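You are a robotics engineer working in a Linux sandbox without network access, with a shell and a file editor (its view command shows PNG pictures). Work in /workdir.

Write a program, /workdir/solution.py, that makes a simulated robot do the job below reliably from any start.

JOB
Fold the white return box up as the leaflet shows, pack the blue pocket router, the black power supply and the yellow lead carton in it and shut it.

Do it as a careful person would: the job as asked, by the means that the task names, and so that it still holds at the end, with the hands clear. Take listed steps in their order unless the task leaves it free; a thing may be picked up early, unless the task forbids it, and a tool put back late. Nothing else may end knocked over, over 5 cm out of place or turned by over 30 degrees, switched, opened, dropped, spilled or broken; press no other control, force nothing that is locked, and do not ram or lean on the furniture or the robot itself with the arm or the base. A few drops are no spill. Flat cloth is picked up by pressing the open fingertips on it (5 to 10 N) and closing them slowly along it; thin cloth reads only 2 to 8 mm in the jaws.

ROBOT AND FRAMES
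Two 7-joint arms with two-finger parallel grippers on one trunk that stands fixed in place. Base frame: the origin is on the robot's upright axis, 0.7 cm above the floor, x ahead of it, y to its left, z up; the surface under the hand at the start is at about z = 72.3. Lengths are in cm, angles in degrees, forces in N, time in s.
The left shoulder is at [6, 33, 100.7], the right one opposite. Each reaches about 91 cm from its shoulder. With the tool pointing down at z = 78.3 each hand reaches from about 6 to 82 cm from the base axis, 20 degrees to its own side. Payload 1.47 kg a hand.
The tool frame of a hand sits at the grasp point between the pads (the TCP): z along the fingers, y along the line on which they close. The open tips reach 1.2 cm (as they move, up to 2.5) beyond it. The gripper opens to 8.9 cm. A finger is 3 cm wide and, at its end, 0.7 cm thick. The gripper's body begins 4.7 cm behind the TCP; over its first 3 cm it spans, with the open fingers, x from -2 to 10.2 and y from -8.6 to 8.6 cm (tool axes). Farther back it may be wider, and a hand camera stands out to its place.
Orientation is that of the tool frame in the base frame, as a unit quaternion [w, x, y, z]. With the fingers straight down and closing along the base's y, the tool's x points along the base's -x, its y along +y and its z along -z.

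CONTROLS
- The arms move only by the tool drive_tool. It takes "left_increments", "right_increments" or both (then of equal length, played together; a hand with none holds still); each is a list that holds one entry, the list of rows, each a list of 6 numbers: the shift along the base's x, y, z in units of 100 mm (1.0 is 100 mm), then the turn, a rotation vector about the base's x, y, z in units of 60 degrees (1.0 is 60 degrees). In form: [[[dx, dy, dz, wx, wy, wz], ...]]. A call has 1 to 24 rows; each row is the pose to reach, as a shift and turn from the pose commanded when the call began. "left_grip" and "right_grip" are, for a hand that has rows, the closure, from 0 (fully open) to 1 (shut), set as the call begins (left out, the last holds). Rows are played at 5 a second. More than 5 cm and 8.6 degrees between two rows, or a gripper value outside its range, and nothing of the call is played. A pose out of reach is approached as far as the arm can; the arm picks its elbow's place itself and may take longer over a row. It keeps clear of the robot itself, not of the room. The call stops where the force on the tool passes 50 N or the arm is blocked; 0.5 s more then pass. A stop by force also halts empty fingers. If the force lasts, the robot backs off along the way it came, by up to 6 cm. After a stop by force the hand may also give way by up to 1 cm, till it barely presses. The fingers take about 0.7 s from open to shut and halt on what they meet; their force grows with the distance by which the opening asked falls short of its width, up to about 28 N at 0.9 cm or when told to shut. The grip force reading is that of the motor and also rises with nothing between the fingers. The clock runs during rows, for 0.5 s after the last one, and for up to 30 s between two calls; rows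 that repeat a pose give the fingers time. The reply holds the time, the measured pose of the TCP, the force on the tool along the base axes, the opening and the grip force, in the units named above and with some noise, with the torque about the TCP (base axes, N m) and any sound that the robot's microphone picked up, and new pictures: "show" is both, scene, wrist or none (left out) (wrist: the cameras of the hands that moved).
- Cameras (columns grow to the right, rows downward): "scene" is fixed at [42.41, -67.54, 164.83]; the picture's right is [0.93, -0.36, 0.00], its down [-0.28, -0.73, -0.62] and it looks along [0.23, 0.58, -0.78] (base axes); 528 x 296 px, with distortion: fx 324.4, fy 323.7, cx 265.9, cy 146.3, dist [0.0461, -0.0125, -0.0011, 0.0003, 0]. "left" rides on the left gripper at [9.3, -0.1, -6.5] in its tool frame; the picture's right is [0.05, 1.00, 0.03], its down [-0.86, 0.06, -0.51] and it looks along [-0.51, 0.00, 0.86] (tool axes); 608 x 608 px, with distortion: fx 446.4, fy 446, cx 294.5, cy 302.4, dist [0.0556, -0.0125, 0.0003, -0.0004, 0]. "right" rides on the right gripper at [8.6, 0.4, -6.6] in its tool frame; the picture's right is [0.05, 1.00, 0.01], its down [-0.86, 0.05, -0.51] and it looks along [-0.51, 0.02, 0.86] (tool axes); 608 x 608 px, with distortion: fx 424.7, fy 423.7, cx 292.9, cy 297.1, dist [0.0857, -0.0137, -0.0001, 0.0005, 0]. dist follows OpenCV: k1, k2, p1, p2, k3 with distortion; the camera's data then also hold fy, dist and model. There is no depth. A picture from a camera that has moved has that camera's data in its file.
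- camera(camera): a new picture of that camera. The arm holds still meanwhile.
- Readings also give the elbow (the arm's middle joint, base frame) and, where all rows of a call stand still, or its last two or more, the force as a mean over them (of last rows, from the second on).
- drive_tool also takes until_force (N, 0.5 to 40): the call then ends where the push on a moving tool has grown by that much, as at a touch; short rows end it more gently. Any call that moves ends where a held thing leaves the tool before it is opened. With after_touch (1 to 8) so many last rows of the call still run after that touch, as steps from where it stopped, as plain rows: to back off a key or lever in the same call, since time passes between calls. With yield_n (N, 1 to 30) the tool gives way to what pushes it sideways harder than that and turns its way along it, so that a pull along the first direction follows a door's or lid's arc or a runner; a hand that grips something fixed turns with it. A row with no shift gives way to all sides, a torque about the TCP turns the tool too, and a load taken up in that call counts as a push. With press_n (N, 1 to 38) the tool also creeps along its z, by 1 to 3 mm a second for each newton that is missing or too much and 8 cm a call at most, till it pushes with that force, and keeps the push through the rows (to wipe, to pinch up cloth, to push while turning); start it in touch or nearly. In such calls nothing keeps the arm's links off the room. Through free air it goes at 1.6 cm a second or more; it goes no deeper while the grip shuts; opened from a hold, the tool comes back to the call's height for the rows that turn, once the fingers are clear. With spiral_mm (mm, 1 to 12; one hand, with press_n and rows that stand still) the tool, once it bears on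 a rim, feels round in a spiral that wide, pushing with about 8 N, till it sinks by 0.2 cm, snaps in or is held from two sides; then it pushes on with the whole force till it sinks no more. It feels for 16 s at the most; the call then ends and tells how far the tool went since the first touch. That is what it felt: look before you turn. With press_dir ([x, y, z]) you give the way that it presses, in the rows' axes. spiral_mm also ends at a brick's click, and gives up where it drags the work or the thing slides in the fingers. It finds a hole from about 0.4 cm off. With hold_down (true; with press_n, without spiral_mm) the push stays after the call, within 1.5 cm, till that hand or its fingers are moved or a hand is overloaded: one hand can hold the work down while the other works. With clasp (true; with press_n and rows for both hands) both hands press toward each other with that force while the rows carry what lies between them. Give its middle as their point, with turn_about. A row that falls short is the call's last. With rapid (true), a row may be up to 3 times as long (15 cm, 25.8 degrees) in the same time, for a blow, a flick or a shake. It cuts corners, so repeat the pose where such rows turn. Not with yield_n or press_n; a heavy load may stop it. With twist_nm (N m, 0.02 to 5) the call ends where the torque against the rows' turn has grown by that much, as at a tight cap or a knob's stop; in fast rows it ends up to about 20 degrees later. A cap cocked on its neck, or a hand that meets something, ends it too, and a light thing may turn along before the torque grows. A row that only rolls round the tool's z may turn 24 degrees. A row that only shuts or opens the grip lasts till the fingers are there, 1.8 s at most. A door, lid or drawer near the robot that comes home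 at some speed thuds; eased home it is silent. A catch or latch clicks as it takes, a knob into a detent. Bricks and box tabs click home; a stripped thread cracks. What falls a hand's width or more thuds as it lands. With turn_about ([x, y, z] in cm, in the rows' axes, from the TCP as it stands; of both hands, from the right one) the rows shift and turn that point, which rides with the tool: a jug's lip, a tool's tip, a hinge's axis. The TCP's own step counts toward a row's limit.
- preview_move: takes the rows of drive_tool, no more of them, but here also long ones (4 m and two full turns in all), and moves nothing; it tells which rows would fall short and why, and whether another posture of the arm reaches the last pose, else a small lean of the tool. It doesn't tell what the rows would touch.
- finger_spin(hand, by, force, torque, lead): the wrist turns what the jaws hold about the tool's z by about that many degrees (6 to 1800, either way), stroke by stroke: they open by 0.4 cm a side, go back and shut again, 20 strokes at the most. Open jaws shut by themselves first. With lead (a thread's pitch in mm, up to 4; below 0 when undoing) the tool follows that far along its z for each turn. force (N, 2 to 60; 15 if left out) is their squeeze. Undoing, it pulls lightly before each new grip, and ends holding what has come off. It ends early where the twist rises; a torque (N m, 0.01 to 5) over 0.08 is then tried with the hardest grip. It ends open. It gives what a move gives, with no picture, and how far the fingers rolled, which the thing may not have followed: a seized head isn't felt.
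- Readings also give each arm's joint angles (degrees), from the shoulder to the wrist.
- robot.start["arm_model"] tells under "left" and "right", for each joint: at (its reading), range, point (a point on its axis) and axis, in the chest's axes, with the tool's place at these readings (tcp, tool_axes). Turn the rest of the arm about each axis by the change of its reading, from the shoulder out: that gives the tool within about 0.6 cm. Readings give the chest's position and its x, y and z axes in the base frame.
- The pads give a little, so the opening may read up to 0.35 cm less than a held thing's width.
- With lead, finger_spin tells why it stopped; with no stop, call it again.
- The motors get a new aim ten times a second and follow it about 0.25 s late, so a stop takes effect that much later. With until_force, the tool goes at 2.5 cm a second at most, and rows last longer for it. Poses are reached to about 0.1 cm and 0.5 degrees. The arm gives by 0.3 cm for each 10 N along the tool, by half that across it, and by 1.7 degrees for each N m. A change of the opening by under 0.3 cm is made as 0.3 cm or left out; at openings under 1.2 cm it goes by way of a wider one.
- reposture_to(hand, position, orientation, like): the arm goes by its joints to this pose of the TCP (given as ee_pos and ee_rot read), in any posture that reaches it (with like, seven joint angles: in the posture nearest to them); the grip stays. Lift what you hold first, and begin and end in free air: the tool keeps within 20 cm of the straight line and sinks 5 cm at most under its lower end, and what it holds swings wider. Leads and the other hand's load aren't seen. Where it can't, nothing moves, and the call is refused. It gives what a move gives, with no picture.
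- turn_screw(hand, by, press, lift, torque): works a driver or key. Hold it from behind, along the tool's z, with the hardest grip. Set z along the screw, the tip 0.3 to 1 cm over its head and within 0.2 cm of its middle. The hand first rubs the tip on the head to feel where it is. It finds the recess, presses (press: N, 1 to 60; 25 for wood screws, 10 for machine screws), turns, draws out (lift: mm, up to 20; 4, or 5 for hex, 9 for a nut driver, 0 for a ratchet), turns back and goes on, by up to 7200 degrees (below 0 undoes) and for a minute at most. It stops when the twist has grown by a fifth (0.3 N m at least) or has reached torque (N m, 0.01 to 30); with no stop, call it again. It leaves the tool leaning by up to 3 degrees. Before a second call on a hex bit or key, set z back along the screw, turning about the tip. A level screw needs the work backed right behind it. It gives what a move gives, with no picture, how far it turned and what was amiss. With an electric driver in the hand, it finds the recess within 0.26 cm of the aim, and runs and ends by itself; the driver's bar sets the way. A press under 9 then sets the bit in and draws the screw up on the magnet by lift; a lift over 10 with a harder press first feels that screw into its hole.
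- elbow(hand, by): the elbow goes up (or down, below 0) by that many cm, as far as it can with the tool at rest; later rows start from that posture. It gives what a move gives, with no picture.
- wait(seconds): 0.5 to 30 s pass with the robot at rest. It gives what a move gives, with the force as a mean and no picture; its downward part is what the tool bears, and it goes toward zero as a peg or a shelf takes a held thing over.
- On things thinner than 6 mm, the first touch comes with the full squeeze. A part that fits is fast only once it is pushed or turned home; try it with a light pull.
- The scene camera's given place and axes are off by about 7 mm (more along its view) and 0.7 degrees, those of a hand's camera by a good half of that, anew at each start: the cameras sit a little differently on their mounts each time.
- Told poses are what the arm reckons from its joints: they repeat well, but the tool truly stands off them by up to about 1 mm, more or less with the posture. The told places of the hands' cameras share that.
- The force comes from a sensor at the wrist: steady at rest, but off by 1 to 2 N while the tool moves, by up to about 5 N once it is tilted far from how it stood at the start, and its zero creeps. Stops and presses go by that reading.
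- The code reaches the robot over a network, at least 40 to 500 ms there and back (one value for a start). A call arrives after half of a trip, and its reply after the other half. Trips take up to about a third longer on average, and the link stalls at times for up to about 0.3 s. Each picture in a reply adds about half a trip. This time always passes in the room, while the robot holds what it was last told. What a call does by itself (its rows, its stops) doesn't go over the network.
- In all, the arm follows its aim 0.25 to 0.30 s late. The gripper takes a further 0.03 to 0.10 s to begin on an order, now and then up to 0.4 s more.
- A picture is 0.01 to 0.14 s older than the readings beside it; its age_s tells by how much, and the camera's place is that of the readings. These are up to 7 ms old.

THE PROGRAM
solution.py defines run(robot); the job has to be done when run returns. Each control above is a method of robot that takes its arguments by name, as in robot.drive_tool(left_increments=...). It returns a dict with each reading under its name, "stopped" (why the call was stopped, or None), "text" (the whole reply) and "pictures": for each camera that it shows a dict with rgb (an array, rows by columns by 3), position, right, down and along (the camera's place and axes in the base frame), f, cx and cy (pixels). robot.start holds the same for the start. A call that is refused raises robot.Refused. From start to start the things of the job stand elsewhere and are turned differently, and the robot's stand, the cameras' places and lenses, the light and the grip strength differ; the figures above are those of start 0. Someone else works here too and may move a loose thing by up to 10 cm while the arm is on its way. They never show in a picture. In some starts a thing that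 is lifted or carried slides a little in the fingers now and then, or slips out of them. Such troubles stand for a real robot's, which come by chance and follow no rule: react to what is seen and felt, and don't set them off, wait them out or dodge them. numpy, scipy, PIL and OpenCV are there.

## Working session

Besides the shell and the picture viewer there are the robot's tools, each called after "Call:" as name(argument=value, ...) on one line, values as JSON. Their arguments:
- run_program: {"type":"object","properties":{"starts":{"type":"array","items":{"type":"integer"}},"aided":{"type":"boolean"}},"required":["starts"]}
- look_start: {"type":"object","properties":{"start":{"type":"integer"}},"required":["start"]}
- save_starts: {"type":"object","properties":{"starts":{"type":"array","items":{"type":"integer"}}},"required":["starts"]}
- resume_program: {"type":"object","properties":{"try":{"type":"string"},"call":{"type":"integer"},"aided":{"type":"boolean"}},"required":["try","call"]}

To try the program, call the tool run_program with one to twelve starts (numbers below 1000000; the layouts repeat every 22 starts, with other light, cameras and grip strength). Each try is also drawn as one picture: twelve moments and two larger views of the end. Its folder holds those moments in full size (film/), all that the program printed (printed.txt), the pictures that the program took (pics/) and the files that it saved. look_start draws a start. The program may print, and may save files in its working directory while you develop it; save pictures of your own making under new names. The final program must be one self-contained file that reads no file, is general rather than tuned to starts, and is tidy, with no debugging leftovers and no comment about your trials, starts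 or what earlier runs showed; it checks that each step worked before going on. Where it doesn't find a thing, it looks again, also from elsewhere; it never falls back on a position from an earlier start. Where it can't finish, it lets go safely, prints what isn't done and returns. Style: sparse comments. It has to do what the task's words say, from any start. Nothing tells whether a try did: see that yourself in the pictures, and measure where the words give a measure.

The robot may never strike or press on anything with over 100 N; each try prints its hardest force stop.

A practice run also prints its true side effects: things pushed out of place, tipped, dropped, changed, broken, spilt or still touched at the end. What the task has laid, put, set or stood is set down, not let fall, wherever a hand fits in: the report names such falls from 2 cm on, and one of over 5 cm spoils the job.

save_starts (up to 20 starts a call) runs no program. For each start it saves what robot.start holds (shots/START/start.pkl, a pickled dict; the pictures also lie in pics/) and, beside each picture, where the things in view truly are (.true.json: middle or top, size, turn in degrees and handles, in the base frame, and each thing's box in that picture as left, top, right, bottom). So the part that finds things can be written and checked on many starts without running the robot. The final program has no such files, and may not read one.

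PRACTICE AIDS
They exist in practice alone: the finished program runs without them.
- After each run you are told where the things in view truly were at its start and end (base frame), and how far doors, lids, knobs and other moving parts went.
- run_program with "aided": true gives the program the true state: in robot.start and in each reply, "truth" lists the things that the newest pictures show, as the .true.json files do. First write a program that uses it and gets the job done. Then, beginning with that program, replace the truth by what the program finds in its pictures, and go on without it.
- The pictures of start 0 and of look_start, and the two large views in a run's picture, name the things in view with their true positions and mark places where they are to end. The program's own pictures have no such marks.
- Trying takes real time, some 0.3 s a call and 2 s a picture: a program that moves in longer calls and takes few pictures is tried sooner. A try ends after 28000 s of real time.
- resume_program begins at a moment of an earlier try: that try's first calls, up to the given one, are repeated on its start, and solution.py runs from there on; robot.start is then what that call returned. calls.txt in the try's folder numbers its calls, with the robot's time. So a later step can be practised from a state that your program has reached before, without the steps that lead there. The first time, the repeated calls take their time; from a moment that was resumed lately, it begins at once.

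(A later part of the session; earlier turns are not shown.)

Call:
run_program(starts=[125,110,111,115], aided=true)

```text
start 125: the program ran to its end; ended at 995 s after 517 calls; force stops 0; side effects: none; picture: runs/069_start125/film.png
truly, at the start (base frame, cm): white return box middle [63.3, -22.5, 73.5], turned -15.0 degrees; blue pocket router middle [65.3, 33.9, 74.4], turned 131.0 degrees; white return box inside top [63.3, -22.3, 73.6], turned -15.0 degrees; black power supply middle [50.6, -45.4, 74.5], turned 107.0 degrees; yellow lead carton middle [65.2, -47.7, 74.5], turned -151.0 degrees; white return box left front ear middle [48.5, -29.7, 73.5], turned to -0.0 degrees (shut 90.0, open 0.0); white return box inner wall middle [59.3, -37.8, 73.5], turned to 0.0 degrees (shut 90.0, open 0.0); white return box wall top middle [59.9, -35.2, 73.5], turned to -0.0 degrees (shut 90.0, open 0.0); white return box left lid wing middle [57.4, 0.6, 73.5], turned to 0.0 degrees (shut 90.0, open 0.0); white return box front wall middle [60.6, -32.6, 73.5], turned to -0.0 degrees (shut 90.0, open 0.0); white return box left back ear middle [53.8, -9.2, 73.5], turned to 0.0 degrees (shut 90.0, open 0.0); white return box left side middle [51.2, -19.3, 73.5], turned to 0.0 degrees (shut 90.0, open 0.0); white return box right front ear middle [72.7, -36.0, 73.5], turned to -0.0 degrees (shut 90.0, open 0.0); white return box lid middle [68.4, -2.6, 73.5], turned to 0.0 degrees (shut 90.0, open 0.0)
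truly, at the end (base frame, cm): white return box middle [62.4, -7.2, 73.5], turned -8.0 degrees; white return box wall top middle [61.2, -15.0, 78.2], turned to 88.1 degrees (shut 90.0, open 0.0); white return box front wall middle [61.2, -15.3, 75.9], turned to 89.4 degrees (shut 90.0, open 0.0); white return box inner wall middle [61.3, -14.6, 75.9], turned to 91.0 degrees (shut 90.0, open 0.0); white return box lid flap middle [61.4, -14.1, 75.8], turned to 85.5 degrees (shut 90.0, open 0.0); white return box lid middle [62.5, -6.5, 78.0], turned to 94.2 degrees (shut 90.0, open 0.0); white return box right lid wing middle [71.9, -8.1, 76.2], turned to 93.0 degrees (shut 90.0, open 0.0); white return box left lid wing middle [52.9, -5.4, 76.2], turned to 92.4 degrees (shut 90.0, open 0.0); white return box right side middle [72.4, -8.6, 75.9], turned to 89.6 degrees (shut 90.0, open 0.0); white return box left side middle [52.3, -5.7, 75.9], turned to 89.9 degrees (shut 90.0, open 0.0); white return box back wall middle [63.5, 1.0, 75.9], turned to 87.4 degrees (shut 90.0, open 0.0)
truly, parts that move: white return box left front ear turns from 90 (shut) to 0 (open) degrees: -0 at the start, -29.9 to 158.7 on the way, 89.6 at the end; white return box inner wall turns from 90 (shut) to 0 (open) degrees: 0 at the start, 0 to 108.5 on the way, 91 at the end; white return box wall top turns from 90 (shut) to 0 (open) degrees: -0 at the start, -0.1 to 98.1 on the way, 88.1 at the end; white return box left lid wing turns from 90 (shut) to 0 (open) degrees: 0 at the start, 0 to 168.9 on the way, 92.4 at the end; white return box front wall turns from 90 (shut) to 0 (open) degrees: -0 at the start, -0 to 91.1 on the way, 89.4 at the end; white return box left back ear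 turns from 90 (shut) to 0 (open) degrees: 0 at the start, -29.8 to 157.7 on the way, 89.4 at the end; white return box left side turns from 90 (shut) to 0 (open) degrees: 0 at the start, 0 to 147.1 on the way, 89.9 at the end; white return box right front ear turns from 90 (shut) to 0 (open) degrees: -0 at the start, -27.9 to 157.8 on the way, 89.6 at the end

start 110: the program ran to its end; ended at 1046 s after 555 calls; force stops 0; side effects: none; picture: runs/069_start110/film.png
truly, at the start (base frame, cm): white return box middle [63.9, -1.4, 72.5], turned 174.0 degrees; blue pocket router middle [82.5, -45.6, 73.4], turned 157.0 degrees; white return box inside top [63.8, -1.5, 72.6], turned 174.0 degrees; black power supply middle [54.5, -35.6, 73.6], turned 69.0 degrees; yellow lead carton middle [57.2, 31.9, 73.5], turned 151.0 degrees; white return box right lid wing middle [50.4, -21.0, 72.5], turned to 0.0 degrees (shut 90.0, open 0.0); white return box right front ear middle [52.5, 10.5, 72.5], turned to -0.0 degrees (shut 90.0, open 0.0); white return box lid flap middle [60.9, -31.3, 72.5], turned to 0.0 degrees (shut 90.0, open 0.0); white return box right side middle [51.4, -0.1, 72.5], turned to 0.0 degrees (shut 90.0, open 0.0); white return box lid middle [61.9, -21.8, 72.5], turned to 0.0 degrees (shut 90.0, open 0.0); white return box right back ear middle [50.4, -10.6, 72.5], turned to 0.0 degrees (shut 90.0, open 0.0); white return box front wall middle [64.9, 9.1, 72.5], turned to -0.0 degrees (shut 90.0, open 0.0); white return box wall top middle [65.2, 11.8, 72.5], turned to -0.0 degrees (shut 90.0, open 0.0); white return box inner wall middle [65.4, 14.4, 72.5], turned to 0.0 degrees (shut 90.0, open 0.0); white return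 box back wall middle [62.8, -11.8, 72.5], turned to -0.0 degrees (shut 90.0, open 0.0); white return box left lid wing middle [73.3, -23.2, 72.5], turned to 0.0 degrees (shut 90.0, open 0.0)
truly, at the end (base frame, cm): white return box wall top middle [59.6, 16.9, 77.2], turned to 88.9 degrees (shut 90.0, open 0.0); white return box front wall middle [59.6, 17.3, 74.8], turned to 89.4 degrees (shut 90.0, open 0.0); white return box inner wall middle [59.6, 16.5, 74.9], turned to 90.2 degrees (shut 90.0, open 0.0); white return box lid flap middle [59.6, 16.1, 74.6], turned to 86.1 degrees (shut 90.0, open 0.0); white return box lid middle [59.1, 8.5, 76.9], turned to 93.8 degrees (shut 90.0, open 0.0); white return box left lid wing middle [68.7, 8.1, 75.1], turned to 92.3 degrees (shut 90.0, open 0.0); white return box left side middle [69.3, 8.5, 74.8], turned to 89.5 degrees (shut 90.0, open 0.0); white return box right lid wing middle [49.5, 9.3, 75.1], turned to 91.2 degrees (shut 90.0, open 0.0); white return box right side middle [49.0, 9.7, 74.8], turned to 89.7 degrees (shut 90.0, open 0.0); white return box back wall middle [58.6, 0.9, 74.8], turned to 88.5 degrees (shut 90.0, open 0.0)
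truly, parts that move: white return box right lid wing turns from 90 (shut) to 0 (open) degrees: 0 at the start, 0 to 167.4 on the way, 91.2 at the end; white return box right front ear turns from 90 (shut) to 0 (open) degrees: -0 at the start, -31.5 to 159.6 on the way, 89.6 at the end; white return box lid flap turns from 90 (shut) to 0 (open) degrees: 0 at the start, 0 to 121.3 on the way, 86.1 at the end; white return box right side turns from 90 (shut) to 0 (open) degrees: 0 at the start, 0 to 147.4 on the way, 89.7 at the end; white return box lid turns from 90 (shut) to 0 (open) degrees: 0 at the start, -0.8 to 93.8 on the way, 93.8 at the end; white return box right back ear turns from 90 (shut) to 0 (open) degrees: 0 at the start, -31.4 to 156.9 on the way, 89.5 at the end; white return box front wall turns from 90 (shut) to 0 (open) degrees: -0 at the start, -0 to 90.6 on the way, 89.4 at the end; white return box wall top turns from 90 (shut) to 0 (open) degrees: -0 at the start, -0 to 98 on the way, 88.9 at the end

start 111: the program ran to its end; ended at 969 s after 515 calls; force stops 0; side effects: none; picture: runs/069_start111/film.png
truly, at the start (base frame, cm): white return box middle [61.2, -6.2, 73.7], turned -10.0 degrees; blue pocket router middle [58.2, -45.2, 74.5], turned -144.0 degrees; white return box inside top [61.2, -6.0, 73.8], turned -10.0 degrees; black power supply middle [50.4, 25.9, 74.6], turned 162.0 degrees; yellow lead carton middle [63.7, -30.7, 74.6], turned -171.0 degrees; white return box left back ear middle [50.7, 6.3, 73.7], turned to 0.0 degrees (shut 90.0, open 0.0); white return box left front ear middle [47.0, -14.6, 73.7], turned to -0.0 degrees (shut 90.0, open 0.0); white return box left lid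 wing middle [53.4, 16.3, 73.7], turned to 0.0 degrees (shut 90.0, open 0.0); white return box left side middle [48.9, -4.0, 73.7], turned to 0.0 degrees (shut 90.0, open 0.0); white return box inner wall middle [58.5, -21.8, 73.7], turned to 0.0 degrees (shut 90.0, open 0.0); white return box wall top middle [58.9, -19.2, 73.7], turned to -0.0 degrees (shut 90.0, open 0.0); white return box front wall middle [59.4, -16.6, 73.7], turned to -0.0 degrees (shut 90.0, open 0.0); white return box back wall middle [63.0, 4.2, 73.7], turned to -0.0 degrees (shut 90.0, open 0.0); white return box lid middle [64.7, 14.0, 73.7], turned to 0.0 degrees (shut 90.0, open 0.0); white return box lid flap middle [66.3, 23.5, 73.7], turned to 0.0 degrees (shut 90.0, open 0.0); white return box right front ear middle [71.7, -18.9, 73.7], turned to -0.0 degrees (shut 90.0, open 0.0)
truly, at the end (base frame, cm): white return box middle [51.0, -9.0, 73.7], turned -1.0 degrees; white return box wall top middle [50.9, -16.9, 78.4], turned to 88.5 degrees (shut 90.0, open 0.0); white return box front wall middle [50.9, -17.2, 76.0], turned to 89.4 degrees (shut 90.0, open 0.0); white return box inner wall middle [50.9, -16.5, 76.1], turned to 90.7 degrees (shut 90.0, open 0.0); white return box lid flap middle [50.9, -16.1, 75.8], turned to 85.6 degrees (shut 90.0, open 0.0); white return box left front ear middle [43.7, -16.8, 76.0], turned to 89.6 degrees (shut 90.0, open 0.0); white return box lid middle [51.0, -8.4, 78.0], turned to 94.2 degrees (shut 90.0, open 0.0); white return box left lid wing middle [41.4, -8.5, 76.2], turned to 91.9 degrees (shut 90.0, open 0.0); white return box right lid wing middle [60.6, -8.8, 76.2], turned to 92.9 degrees (shut 90.0, open 0.0); white return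 box left side middle [40.8, -8.9, 76.0], turned to 89.6 degrees (shut 90.0, open 0.0); white return box right side middle [61.2, -9.2, 76.0], turned to 89.6 degrees (shut 90.0, open 0.0); white return box back wall middle [51.1, -0.8, 76.0], turned to 88.2 degrees (shut 90.0, open 0.0); box leaflet middle [90.3, -15.9, 86.8], turned -98.0 degrees
truly, parts that move: white return box left back ear turns from 90 (shut) to 0 (open) degrees: 0 at the start, -35.4 to 157.8 on the way, 89.4 at the end; white return box left front ear turns from 90 (shut) to 0 (open) degrees: -0 at the start, -35.4 to 158.7 on the way, 89.6 at the end; white return box left lid wing turns from 90 (shut) to 0 (open) degrees: 0 at the start, 0 to 168.2 on the way, 91.9 at the end; white return box left side turns from 90 (shut) to 0 (open) degrees: 0 at the start, 0 to 148.2 on the way, 89.6 at the end; white return box inner wall turns from 90 (shut) to 0 (open) degrees: 0 at the start, 0 to 108.6 on the way, 90.7 at the end; white return box wall top turns from 90 (shut) to 0 (open) degrees: -0 at the start, -0.1 to 98.1 on the way, 88.5 at the end; white return box front wall turns from 90 (shut) to 0 (open) degrees: -0 at the start, -0 to 90.6 on the way, 89.4 at the end; white return box back wall turns from 90 (shut) to 0 (open) degrees: -0 at the start, -0 to 90.5 on the way, 88.2 at the end

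start 115: the program ran to its end; ended at 1033 s after 524 calls; force stops 0; side effects: none; picture: runs/069_start115/film.png
truly, at the start (base frame, cm): white return box middle [60.6, -0.2, 72.9], turned 15.0 degrees; blue pocket router middle [75.2, -21.0, 73.9], turned 146.0 degrees; white return box inside top [60.5, -0.1, 73.1], turned 15.0 degrees; black power supply middle [58.8, 43.6, 73.9], turned -97.0 degrees; yellow lead carton middle [66.1, -34.6, 73.8], turned -149.0 degrees; white return box left front ear middle [51.3, -13.9, 72.9], turned to -0.0 degrees (shut 90.0, open 0.0); white return box left lid wing middle [44.0, 16.9, 72.9], turned to 0.0 degrees (shut 90.0, open 0.0); white return box left back ear middle [45.8, 6.6, 72.9], turned to 0.0 degrees (shut 90.0, open 0.0); white return box inner wall middle [64.7, -15.5, 72.9], turned to -0.0 degrees (shut 90.0, open 0.0); white return box wall top middle [64.0, -13.0, 72.9], turned to -0.0 degrees (shut 90.0, open 0.0); white return box lid middle [55.2, 19.6, 72.9], turned to -0.0 degrees (shut 90.0, open 0.0); white return box left side middle [48.5, -3.5, 72.9], turned to 0.0 degrees (shut 90.0, open 0.0); white return box back wall middle [57.8, 9.9, 72.9], turned to -0.0 degrees (shut 90.0, open 0.0); white return box front wall middle [63.3, -10.4, 72.9], turned to -0.0 degrees (shut 90.0, open 0.0); white return box lid flap middle [52.7, 28.8, 72.9], turned to 0.0 degrees (shut 90.0, open 0.0); white return box right lid wing middle [66.2, 22.9, 72.9], turned to 0.0 degrees (shut 90.0, open 0.0)
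truly, at the end (base frame, cm): white return box wall top middle [60.2, -16.8, 77.6], turned to 89.8 degrees (shut 90.0, open 0.0); white return box front wall middle [60.3, -17.1, 75.3], turned to 89.4 degrees (shut 90.0, open 0.0); white return box inner wall middle [60.2, -16.4, 75.3], turned to 89.3 degrees (shut 90.0, open 0.0); white return box lid flap middle [60.2, -16.0, 75.1], turned to 86.0 degrees (shut 90.0, open 0.0); white return box lid middle [59.7, -8.3, 77.3], turned to 93.9 degrees (shut 90.0, open 0.0); white return box right lid wing middle [69.3, -7.9, 75.5], turned to 94.2 degrees (shut 90.0, open 0.0); white return box left lid wing middle [50.1, -9.2, 75.5], turned to 93.2 degrees (shut 90.0, open 0.0); white return box right side middle [69.9, -8.3, 75.3], turned to 89.5 degrees (shut 90.0, open 0.0); white return box left side middle [49.6, -9.6, 75.3], turned to 89.5 degrees (shut 90.0, open 0.0); white return box back wall middle [59.2, -0.7, 75.3], turned to 88.6 degrees (shut 90.0, open 0.0)
truly, parts that move: white return box left front ear turns from 90 (shut) to 0 (open) degrees: -0 at the start, -31.3 to 157.8 on the way, 89.6 at the end; white return box left lid wing turns from 90 (shut) to 0 (open) degrees: 0 at the start, 0 to 170 on the way, 93.2 at the end; white return box left back ear turns from 90 (shut) to 0 (open) degrees: 0 at the start, -31.3 to 156.7 on the way, 89.5 at the end; white return box inner wall turns from 90 (shut) to 0 (open) degrees: -0 at the start, -0 to 109.1 on the way, 89.3 at the end; white return box wall top turns from 90 (shut) to 0 (open) degrees: -0 at the start, -0.1 to 98 on the way, 89.8 at the end; white return box lid turns from 90 (shut) to 0 (open) degrees: -0 at the start, -0.7 to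 93.9 on the way, 93.9 at the end; white return box left side turns from 90 (shut) to 0 (open) degrees: 0 at the start, 0 to 147.3 on the way, 89.5 at the end; white return box back wall turns from 90 (shut) to 0 (open) degrees: -0 at the start, -0 to 90.5 on the way, 88.6 at the end
```

```bash
cd /workdir && ./M | cut -c1-900
```

```text
## 069_start110 | 21 survey (63.9,-1.5,-95.8) 
 edge [46.4 0. 72.39] -4.6
 ! 38 squeeze:1373 B[-5.37 34.95 0.51][-0. -0. 0.] g0.59 w3.76 1.9 {stopped: stopped in row 3 (right hand): the held thing left the tool; the commanded pose is now the measured }
 PRINT 38 Trouble: stopped in row 3 (right hand): the held thing left the tool; the commanded pose is now the measured one
 ! 45 travel:1330 B[-5.41 34.95 10.55][-0.1 0.2 -0.2] g0.00 w8.88 0.0 {heard: thud}
 46 black False true [62.3, -28.0, 73.9]
 | 89 lay_out (64.0,-1.5,-94.2) ; 99 (57.8,8.1,-94.1) ; 108 (56.8,8.9,-94.4) | 149 fold_sides side+ 88 ; 169 side- 87 | 184 fold_ear fear+ 80 ; 192 fear- 82 ; 213 bear+ 82 ; 224 bear- 83 | 250 fold_front top 12 {261 lifted front 44 top 16 inner 7} {264 raised front 88 top 71 inner 11} {266 pressed front 83 top 94 inner 4} {286 tucked top 79 inner 100} CLICKCLICK ; 295 front 90 top 90 {306 tipped front 90 back 56} | 314 loosen_back q.62 top 90/78 inner 90/101 back 20 {327 upright back 89 lid 9} | 336 raise_back q.60 back 33 | 344 hold base 31 bear- 88/82 | 360 fold_wings wing+ 92 ; 385 wing- 91 | 416 fold_flap flap 65 | 429 rock_forward q.56 base 0 back 33 {431 tucked back 33} ; 437 q.61 top 90 back 30 | 461 pack q.60 ; 485 q.59 ; 509 q.61 | 546 shut_lid q.60 back 90 lid 91 flap 67/86 | 553 slide_onto_table (59.2,9.0,-93.7) q.65
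## 069_start111 | 21 survey (61.1,-6.2,80.0) 
 edge [39.8 0. 73.5] -0.0
 | 78 lay_out (52.2,-8.7,87.7) ; 87 (51.1,-9.0,89.2) | 115 fold_sides side+ 87 ; 135 side- 88 | 150 fold_ear fear+ 80 ; 158 fear- 81 ; 179 bear+ 83 ; 190 bear- 83 | 216 fold_front top 14/8 {227 lifted front 43 top 16 inner 9} {230 raised front 89 top 63 inner 13} {232 pressed front 84 top 95 inner 6} {256 tucked top 77 inner 102} CLICKCLICK ; 265 front 90 top 90 {276 tipped front 90 top 81 inner 98 back 56} | 284 loosen_back q.61 top 90/81 inner 90/98 back 21 {297 upright back 89 lid 9} | 306 raise_back q.49 back 33 lid 16/-1 | 314 hold base 30 | 330 fold_wings wing+ 91 ; 355 wing- 92 | 362 lid_pinned q.65 | 385 fold_flap flap 65 | 392 lid_pinned q.65 | 398 rock_forward q.60 base 0 back 33 {400 tucked back 33} ; 406 q.60 top 90 | 429 pack q.60 ; 452 q.58 ; 476 q.58 | 513 shut_lid q.55 back 90 lid 92 flap 66/86
## 069_start115 | 21 survey (60.6,-0.2,105.1) 
 edge [47. 0. 72.81] 4.1
 | 75 lay_out (57.5,-8.3,95.6) ; 84 (56.8,-8.9,94.2) | 113 fold_sides side+ 87 ; 133 side- 87 | 148 fold_ear fear+ 81 ; 156 fear- 81 ; 177 bear+ 87 ; 188 bear- 84 | 214 fold_front top 11 {225 lifted front 44 top 17 inner 9} {228 raised front 90 top 62 inner 13} {230 pressed front 86 top 91 inner 6} {252 tucked top 79 inner 100} CLICKCLICK ; 261 front 90 top 90 {272 tipped front 90 top 88 inner 91 back 56} | 280 loosen_back back 21 {293 upright back 90 lid 9} | 302 raise_back back 34 | 310 hold base 32 | 326 fold_wings wing+ 94 ; 351 wing- 92 | 381 fold_flap flap 67 | 394 rock_forward q.62 base 0 back 34 {396 tucked back 34} ; 402 q.63 | 424 pack q.63 
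 428 black True [57.63 43.79] 176 [5.58 4.46] err[-1.17 0.19] 3
 ; 455 q.63 ; 478 q.61 | 515 shut_lid q.64 back 89 lid 92 flap 65/86 | 522 slide_onto_table (59.8,-8.9,93.7) q.62
## 069_start125 | 21 survey (63.2,-22.5,75.4) 
 edge [51. 0. 73.34] -6.6
 | 59 lay_out (57.0,-7.4,82.2) ; 68 (55.5,-6.0,83.2) | 97 fold_sides side+ 87 ; 117 side- 87 | 132 fold_ear fear+ 81 ; 140 fear- 81 ; 161 bear+ 84 ; 169 fear- 78 bear- 85 | 195 fold_front top 11 {206 lifted front 45 top 19 inner 8} {209 raised front 91 top 58 inner 11} {211 pressed front 88 top 91 inner 5} {233 tucked top 77 inner 102} CLICKCLICK ; 242 front 90 top 90 {253 tipped top 86 inner 94 back 56} | 261 loosen_back top 90 back 21 {274 upright back 90 lid 9} | 283 raise_back q.61 back 34 | 291 hold base 32 | 307 fold_wings wing+ 93 ; 332 wing- 92 | 362 fold_flap flap 67 | 375 rock_forward q.58 base 0 back 34 {377 tucked back 34} ; 383 q.60 | 407 pack q.59 
 423 black False true [53.1, -54.3, 74.5]
 ; 448 q.58 ; 471 q.60 | 508 shut_lid q.53 back 89 lid 92 flap 66/86 | 515 slide_onto_table (62.4,-7.2,81.9) q.58
```

```bash
cd /workdir && ./C 069_start110 33 60 105 | grep -v "carry_out"; ./C 069_start125 408 424 100
```

```text
33 pick:1382 B[-5.36 34.91 6.54][.1 -.2 .] g0.28 w6.4 .0 
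34 pick:1383 B[-5.38 34.95 .5][-.2 .1 -.1] w6.4 .0 
35 squeeze:1373 B[-5.37 34.95 .5][-.1 -. -.1] g0.47 w4.68 .1 
36 squeeze:1373 B[-5.37 34.95 .5][-.1 -. -.] g0.51 w4.39 .1 
37 squeeze:1373 B[-5.37 34.95 .5][-. .1 -.] g0.55 w4.0 .0 
38 squeeze:1373 B[-5.37 34.95 .51][-. -. .] g0.59 w3.76 1.9 {stopped: stopped in row 3 (right hand): the 
39 let_go:1507 B[-5.35 34.92 7.5][.2 -.3 -.7] w3.76 1.7 
40 rise:733 B[-5.34 34.97 20.07][-.1 . -.6] w3.76 1.9 
41 look:774 F[-.03 -11.99 16.98][.4 .4 .1] g1.00 w0.0 23.1 B[-.04 27. 16.98][.1 -.1 .] g1.00 w3.76 25.4 
44 travel:1328 F[-21.33 -33.38 25.55][-. .3 .1] 
45 travel:1330 B[-5.41 34.95 10.55][-.1 .2 -.2] g0.00 w8.88 .0 {heard: thud}
47 rise:733 B[-5.43 34.96 20.03][-.3 . -.2] w8.88 .1 
48 seen_in_place:1342 B[-13.49 35.29 20.01][-.2 -.1 -.2] w8.88 .1 
50 seen_in_place:1344 B[-5.37 34.93 10.6][.2 -.2 .3] w8.88 .0 
51 travel:1330 B[1.13 27.49 10.59][. -.1 -.1] g0.00 w8.88 .0 
53 pick:1382 B[1.02 27.66 6.52][.1 -. -.2] g0.29 w6.28 .1 
54 pick:1383 B[1.09 27.71 .57][. . .] w6.28 .2 
55 squeeze:1373 B[1.09 27.7 .57][.1 -.1 .] g0.48 w4.6 .2 
56 squeeze:1373 B[1.09 27.71 .57][.1 -.1 .] g0.52 w4.28 .0 
57 squeeze:1373 B[1.09 27.71 .57][.1 -. .] g0.56 w3.89 .1 
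58 squeeze:1373 B[1.1 27.7 .58][.2 -.1 .1] g0.60 w3.72 17.4 
59 squeeze:1373 B[1.09 27.7 .58][.2 -.1 .2] g0.64 w3.72 17.5 
60 carry:1405 B[2.48 38.53 3.87][.1 .3 -.7] w3.72 17.6 
408 rise:733 F[.06 -12.05 19.08][.3 -.4 .2] 
409 travel:1328 B[-14.31 38.75 25.58][-.2 -.2 .4] 
410 travel:1330 F[.94 -39.15 10.52][.3 -.1 -.2] g0.00 w8.88 .0 
412 pick:1382 F[.73 -39.27 6.49][.3 -.5 .1] g0.25 w6.68 .1 
413 pick:1383 F[.78 -39.29 .51][.1 -.4 .1] w6.68 .0 
414 squeeze:1373 F[.78 -39.29 .52][.2 -.3 .1] g0.45 w4.96 .1 
415 squeeze:1373 F[.78 -39.29 .52][.1 -.3 .1] g0.48 w4.56 .1 
416 squeeze:1373 F[.78 -39.29 .52][.2 -.3 .1] g0.52 w4.28 .1 
417 squeeze:1373 F[.78 -39.29 .52][.2 -.3 .1] g0.56 w3.88 .0 
418 squeeze:1373 F[.78 -39.29 .52][.1 -.3 .1] g0.60 w3.56 .0 
419 squeeze:1373 F[.78 -39.29 .52][.2 -.3 .1] g0.64 w3.16 .1 
420 pick:1385 F[.78 -39.29 .52][.2 -.3 .1] g0.53 w4.16 .1 
421 rise:733 F[.78 -39.32 19.13][.3 -.3 .1] w4.16 .1 
422 travel:1330 F[.81 -39.33 10.52][.6 -.3 -.1] g0.00 w8.84 .1 
424 rise:733 F[.74 -39.23 19.97][.1 -.3 -.2] w8.84 .1 
```

```bash
cd /workdir && ls && wc -l core.py vision.py job.py pack.py dev.py && cat B
```

```text
B
C
L
M
S
am.py
core.py
dev.py
ed.py
exp.py
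exp_z.py
fitk.py
job.py
job_049.py
job_058.py
lay.py
lib0.py
lib1.py
mkn.py
off.py
old_notices.pkl
pack.py
pack_049.py
pack_058.py
pics
runs
shots
solution.py
start0
te.py
te2.py
tn.py
tq.py
truth.py
ts.py
tv.py
v
vis0.py
vision.py
vision_049.py
vision_058.py
  197 core.py
  440 vision.py
  608 job.py
  290 pack.py
   98 dev.py
 1633 total
#!/usr/bin/env python3
"./B = final; ./B dev = with tracing; ./B RUN:N,RUN:N 'code' = resume after the look at call N"
import sys,glob,pickle
a=sys.argv[1:]
s='\n\n'.join(open(f'/workdir/{n}.py').read().strip('\n')+'\n' for n in ('core','vision','job','pack'))
if a: s+='\n\n'+open('/workdir/dev.py').read()
if len(a)>1:
    blobs=[]
    for rn in a[0].split(','):
        r,n=rn.split(':'); l={l['n']:l for l in pickle.load(open(f'/workdir/runs/{r}/looks.pkl','rb'))}[int(n)]
        blobs.append(([float(x) for h in ('left','right') for x in l['poses'][h][0][0]],l['state']))
    s+=f"\nBLOB={blobs!r}\ndef resumed(job):\n"+''.join('    '+l+'\n' for l in a[1].split('\n'))
compile(s,'s','exec'); open('/workdir/solution.py','w').write(s)
```

```bash
cd /workdir && cat core.py
```

```text
"""Folds the return box, packs the three things into it and shuts the lid."""
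from collections import namedtuple
from contextlib import contextmanager

import cv2
import numpy as np
from scipy.spatial.transform import Rotation

X, Y, Z = np.eye(3)
SIDE = {'left': 1, 'right': -1}
TIP = 2.43
END = np.array([0, 0, TIP])
JOINT_STIFFNESS = np.array([1570, 1200, 732, 740, 639, 788, 1e4]) * 100
MOST_GIVE = 2.8


class Failed(Exception):
    """A step did not work."""


def vec(*a):
    return np.array(a, float)


def norm(a):
    return float(np.linalg.norm(a))


def cs(deg):
    return np.cos(np.radians(deg)), np.sin(np.radians(deg))


def wrap(deg, period=360):
    return (deg + period / 2) % period - period / 2


def heading(d):
    return float(np.degrees(np.arctan2(d[1], d[0])))


def from_rotvec(w):
    return cv2.Rodrigues(np.array(w, float))[0]


def to_rotvec(R):
    return Rotation.from_matrix(R).as_rotvec()


def rot(axis, deg):
    return from_rotvec(np.radians(deg) * np.asarray(axis))


def down(camera, toward=0, lean=0):
    """Fingers down, the camera at one azimuth and the hand leaning toward another."""
    return rot(rot(Z, toward) @ Y, lean) @ rot(Z, camera) @ np.diag([1., -1, -1])


def split_turn(R):
    """The camera's azimuth and the lean, as a rotation vector."""
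    camera = heading((R[0, 0] - R[1, 1], R[1, 0] + R[0, 1]))
    return camera, to_rotvec(R @ down(camera).T)


class Arm:
    def __init__(self, model, chest):
        self.at = np.array(model['at'])
        self.points = np.array(model['point']) + chest
        self.axes = np.array(model['axis'])
        self.tcp = np.array(model['tcp']) + chest
        self.shoulder = self.points[0]

    def chain(self, angles):
        R, t, points, axes = np.eye(3), np.zeros(3), [], []
        for p, a, turn in zip(self.points, self.axes, angles - self.at):
            p, a = R @ p + t, R @ a
            points.append(p)
            axes.append(a)
            Q = rot(a, turn)
            R, t = Q @ R, Q @ (t - p) + p
        return R @ self.tcp + t, np.array(points), np.array(axes)

    def roll(self, pose):
        """The arm's bearing, and the camera's azimuth within the wrist's range about it."""
        bearing = heading(pose[0] - self.shoulder)
        return bearing, bearing + wrap(split_turn(pose[1])[0] - bearing)

    def spare_reach(self, pose):
        p, z = pose[0] - self.shoulder, pose[1][:, 2]
        out = p - z * (p @ z)
        return 64.9 - norm(p - 24.7 * z - 7.6 * out / norm(out))

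    def within_reach(self, pose):
        radial = rot(Z, heading(pose[0] - self.shoulder)) @ X
        return pose[0] - 1.1 * max(.6 - self.spare_reach(pose), 0) * radial, pose[1]


class Hands:
    """Both arms, in the base frame. A pose is the TCP's position and its rotation matrix."""

    def __init__(self, robot):
        self.robot = robot
        self.last = robot.start
        chest = np.array(self.last['chest position'])
        self.arm = {h: Arm(self.last['arm_model'][h], chest) for h in SIDE}
        self.aim = {h: self.pose(h) for h in SIDE}
        self.zero = {h: np.zeros(3) for h in SIDE}
        self.heard = ''

    def pose(self, h):
        w, x, y, z = self.last[h + '_ee_rot']
        return vec(*self.last[h + '_ee_pos']), Rotation.from_quat([x, y, z, w]).as_matrix()

    def force(self, h):
        return vec(*self.last.get(h + '_mean force', self.last[h + '_contact_force'])) - self.zero[h]

    def tare(self, h):
        self.zero[h] = self.zero[h] + self.force(h)

    def opening(self, h):
        return self.last[h + '_gripper_width']

    def pressing(self, h, pose, force):
        """The aim at which the springy arm stands at this pose and exerts this force."""
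        tcp, points, axes = self.arm[h].chain(np.array(self.last[h + '_joint angles']))
        z = pose[1][:, 2]
        give = np.cross(axes, tcp + TIP * z - points) @ force / JOINT_STIFFNESS
        shift = np.cross(axes, tcp - points).T @ give + .021 * force + .011 * z * (z @ force)
        share = MOST_GIVE / max(norm(shift), MOST_GIVE)
        return pose[0] + share * shift, from_rotvec(share * axes.T @ give) @ pose[1]

    def between(self, h, a, b, n):
        az0, az1 = self.arm[h].roll(a)[1], self.arm[h].roll(b)[1]
        lean0, lean1 = split_turn(a[1])[1], split_turn(b[1])[1]
        return [(a[0] + t * (b[0] - a[0]), from_rotvec(lean0 + t * (lean1 - lean0)) @ down(az0 + t * (az1 - az0)))
                for t in np.arange(1, n + 1) / n]

    def rows_needed(self, h, a, b, step):
        turn = abs(self.arm[h].roll(a)[1] - self.arm[h].roll(b)[1])
        turn += np.degrees(norm(split_turn(a[1])[1] - split_turn(b[1])[1]))
        return int(np.ceil(max(norm(b[0] - a[0]) / step, turn / 8, 1)))

    def move(self, goals, step=4., rest=0, grip=None, **options):
        """Drives each hand through its poses. Tells whether an asked-for touch ended the move."""
        paths = {h: [self.aim[h]] for h in goals}
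        for poses in zip(*goals.values()):
            n = max(self.rows_needed(h, paths[h][-1], pose, step) for h, pose in zip(goals, poses))
            for h, pose in zip(goals, poses):
                paths[h] += self.between(h, paths[h][-1], pose, n)
        paths = {h: path[1:] + path[-1:] * rest for h, path in paths.items()}
        total = len(next(iter(paths.values())))
        for rows in np.array_split(np.arange(total), -(-total // 24)):
            call = dict(options)
            for h, path in paths.items():
                p, R = self.aim[h]
                call[h + '_increments'] = [[np.r_[(path[i][0] - p) / 10, np.degrees(to_rotvec(path[i][1] @ R.T)) / 60].tolist()
                                            for i in rows]]
                if grip is not None:
                    call[h + '_grip'] = float(np.clip(grip, 0, 1))
            self.note(self.robot.drive_tool(**call))
            self.aim.update({h: path[rows[-1]] for h, path in paths.items()})
            stopped = self.last['stopped']
            halted = [h for h in SIDE if stopped or f'{h} hand out of reach' in self.last['text']]
            self.aim.update({h: self.pose(h) for h in halted})
            if stopped and 'until_force' in options:
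                return True
            if halted:
                raise Failed(stopped or 'a pose was out of reach')
        return False

    def settle(self, h):
        """For a hand at rest in free air: takes its measured pose as its aim if the two have drifted apart."""
        if norm(self.pose(h)[0] - self.aim[h][0]) > .5 and norm(self.force(h)) < 4:
            self.aim[h] = self.pose(h)

    def note(self, reply):
        self.last = reply
        self.heard += str(reply.get('heard') or '')

    def wait(self, seconds):
        self.note(self.robot.wait(seconds=seconds))

    def elbow_up(self, h, pose):
        """Goes to a pose in free air in the plain posture with the elbow up."""
        bearing, camera = self.arm[h].roll(pose)
        sign = np.sign(self.arm[h].axes[0][2])
        like = vec(sign * bearing, 10, 0, 90, 0, 80, sign * (bearing - camera))
        x, y, z, w = Rotation.from_matrix(pose[1]).as_quat().tolist()
        try:
            self.note(self.robot.reposture_to(hand=h, position=pose[0].tolist(), orientation=[w, x, y, z], like=like.tolist()))
            self.aim[h] = self.pose(h)
        except self.robot.Refused:
            self.move({h: [pose]})

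    def picture(self, camera):
        return self.robot.camera(camera=camera)['pictures'][camera]
```

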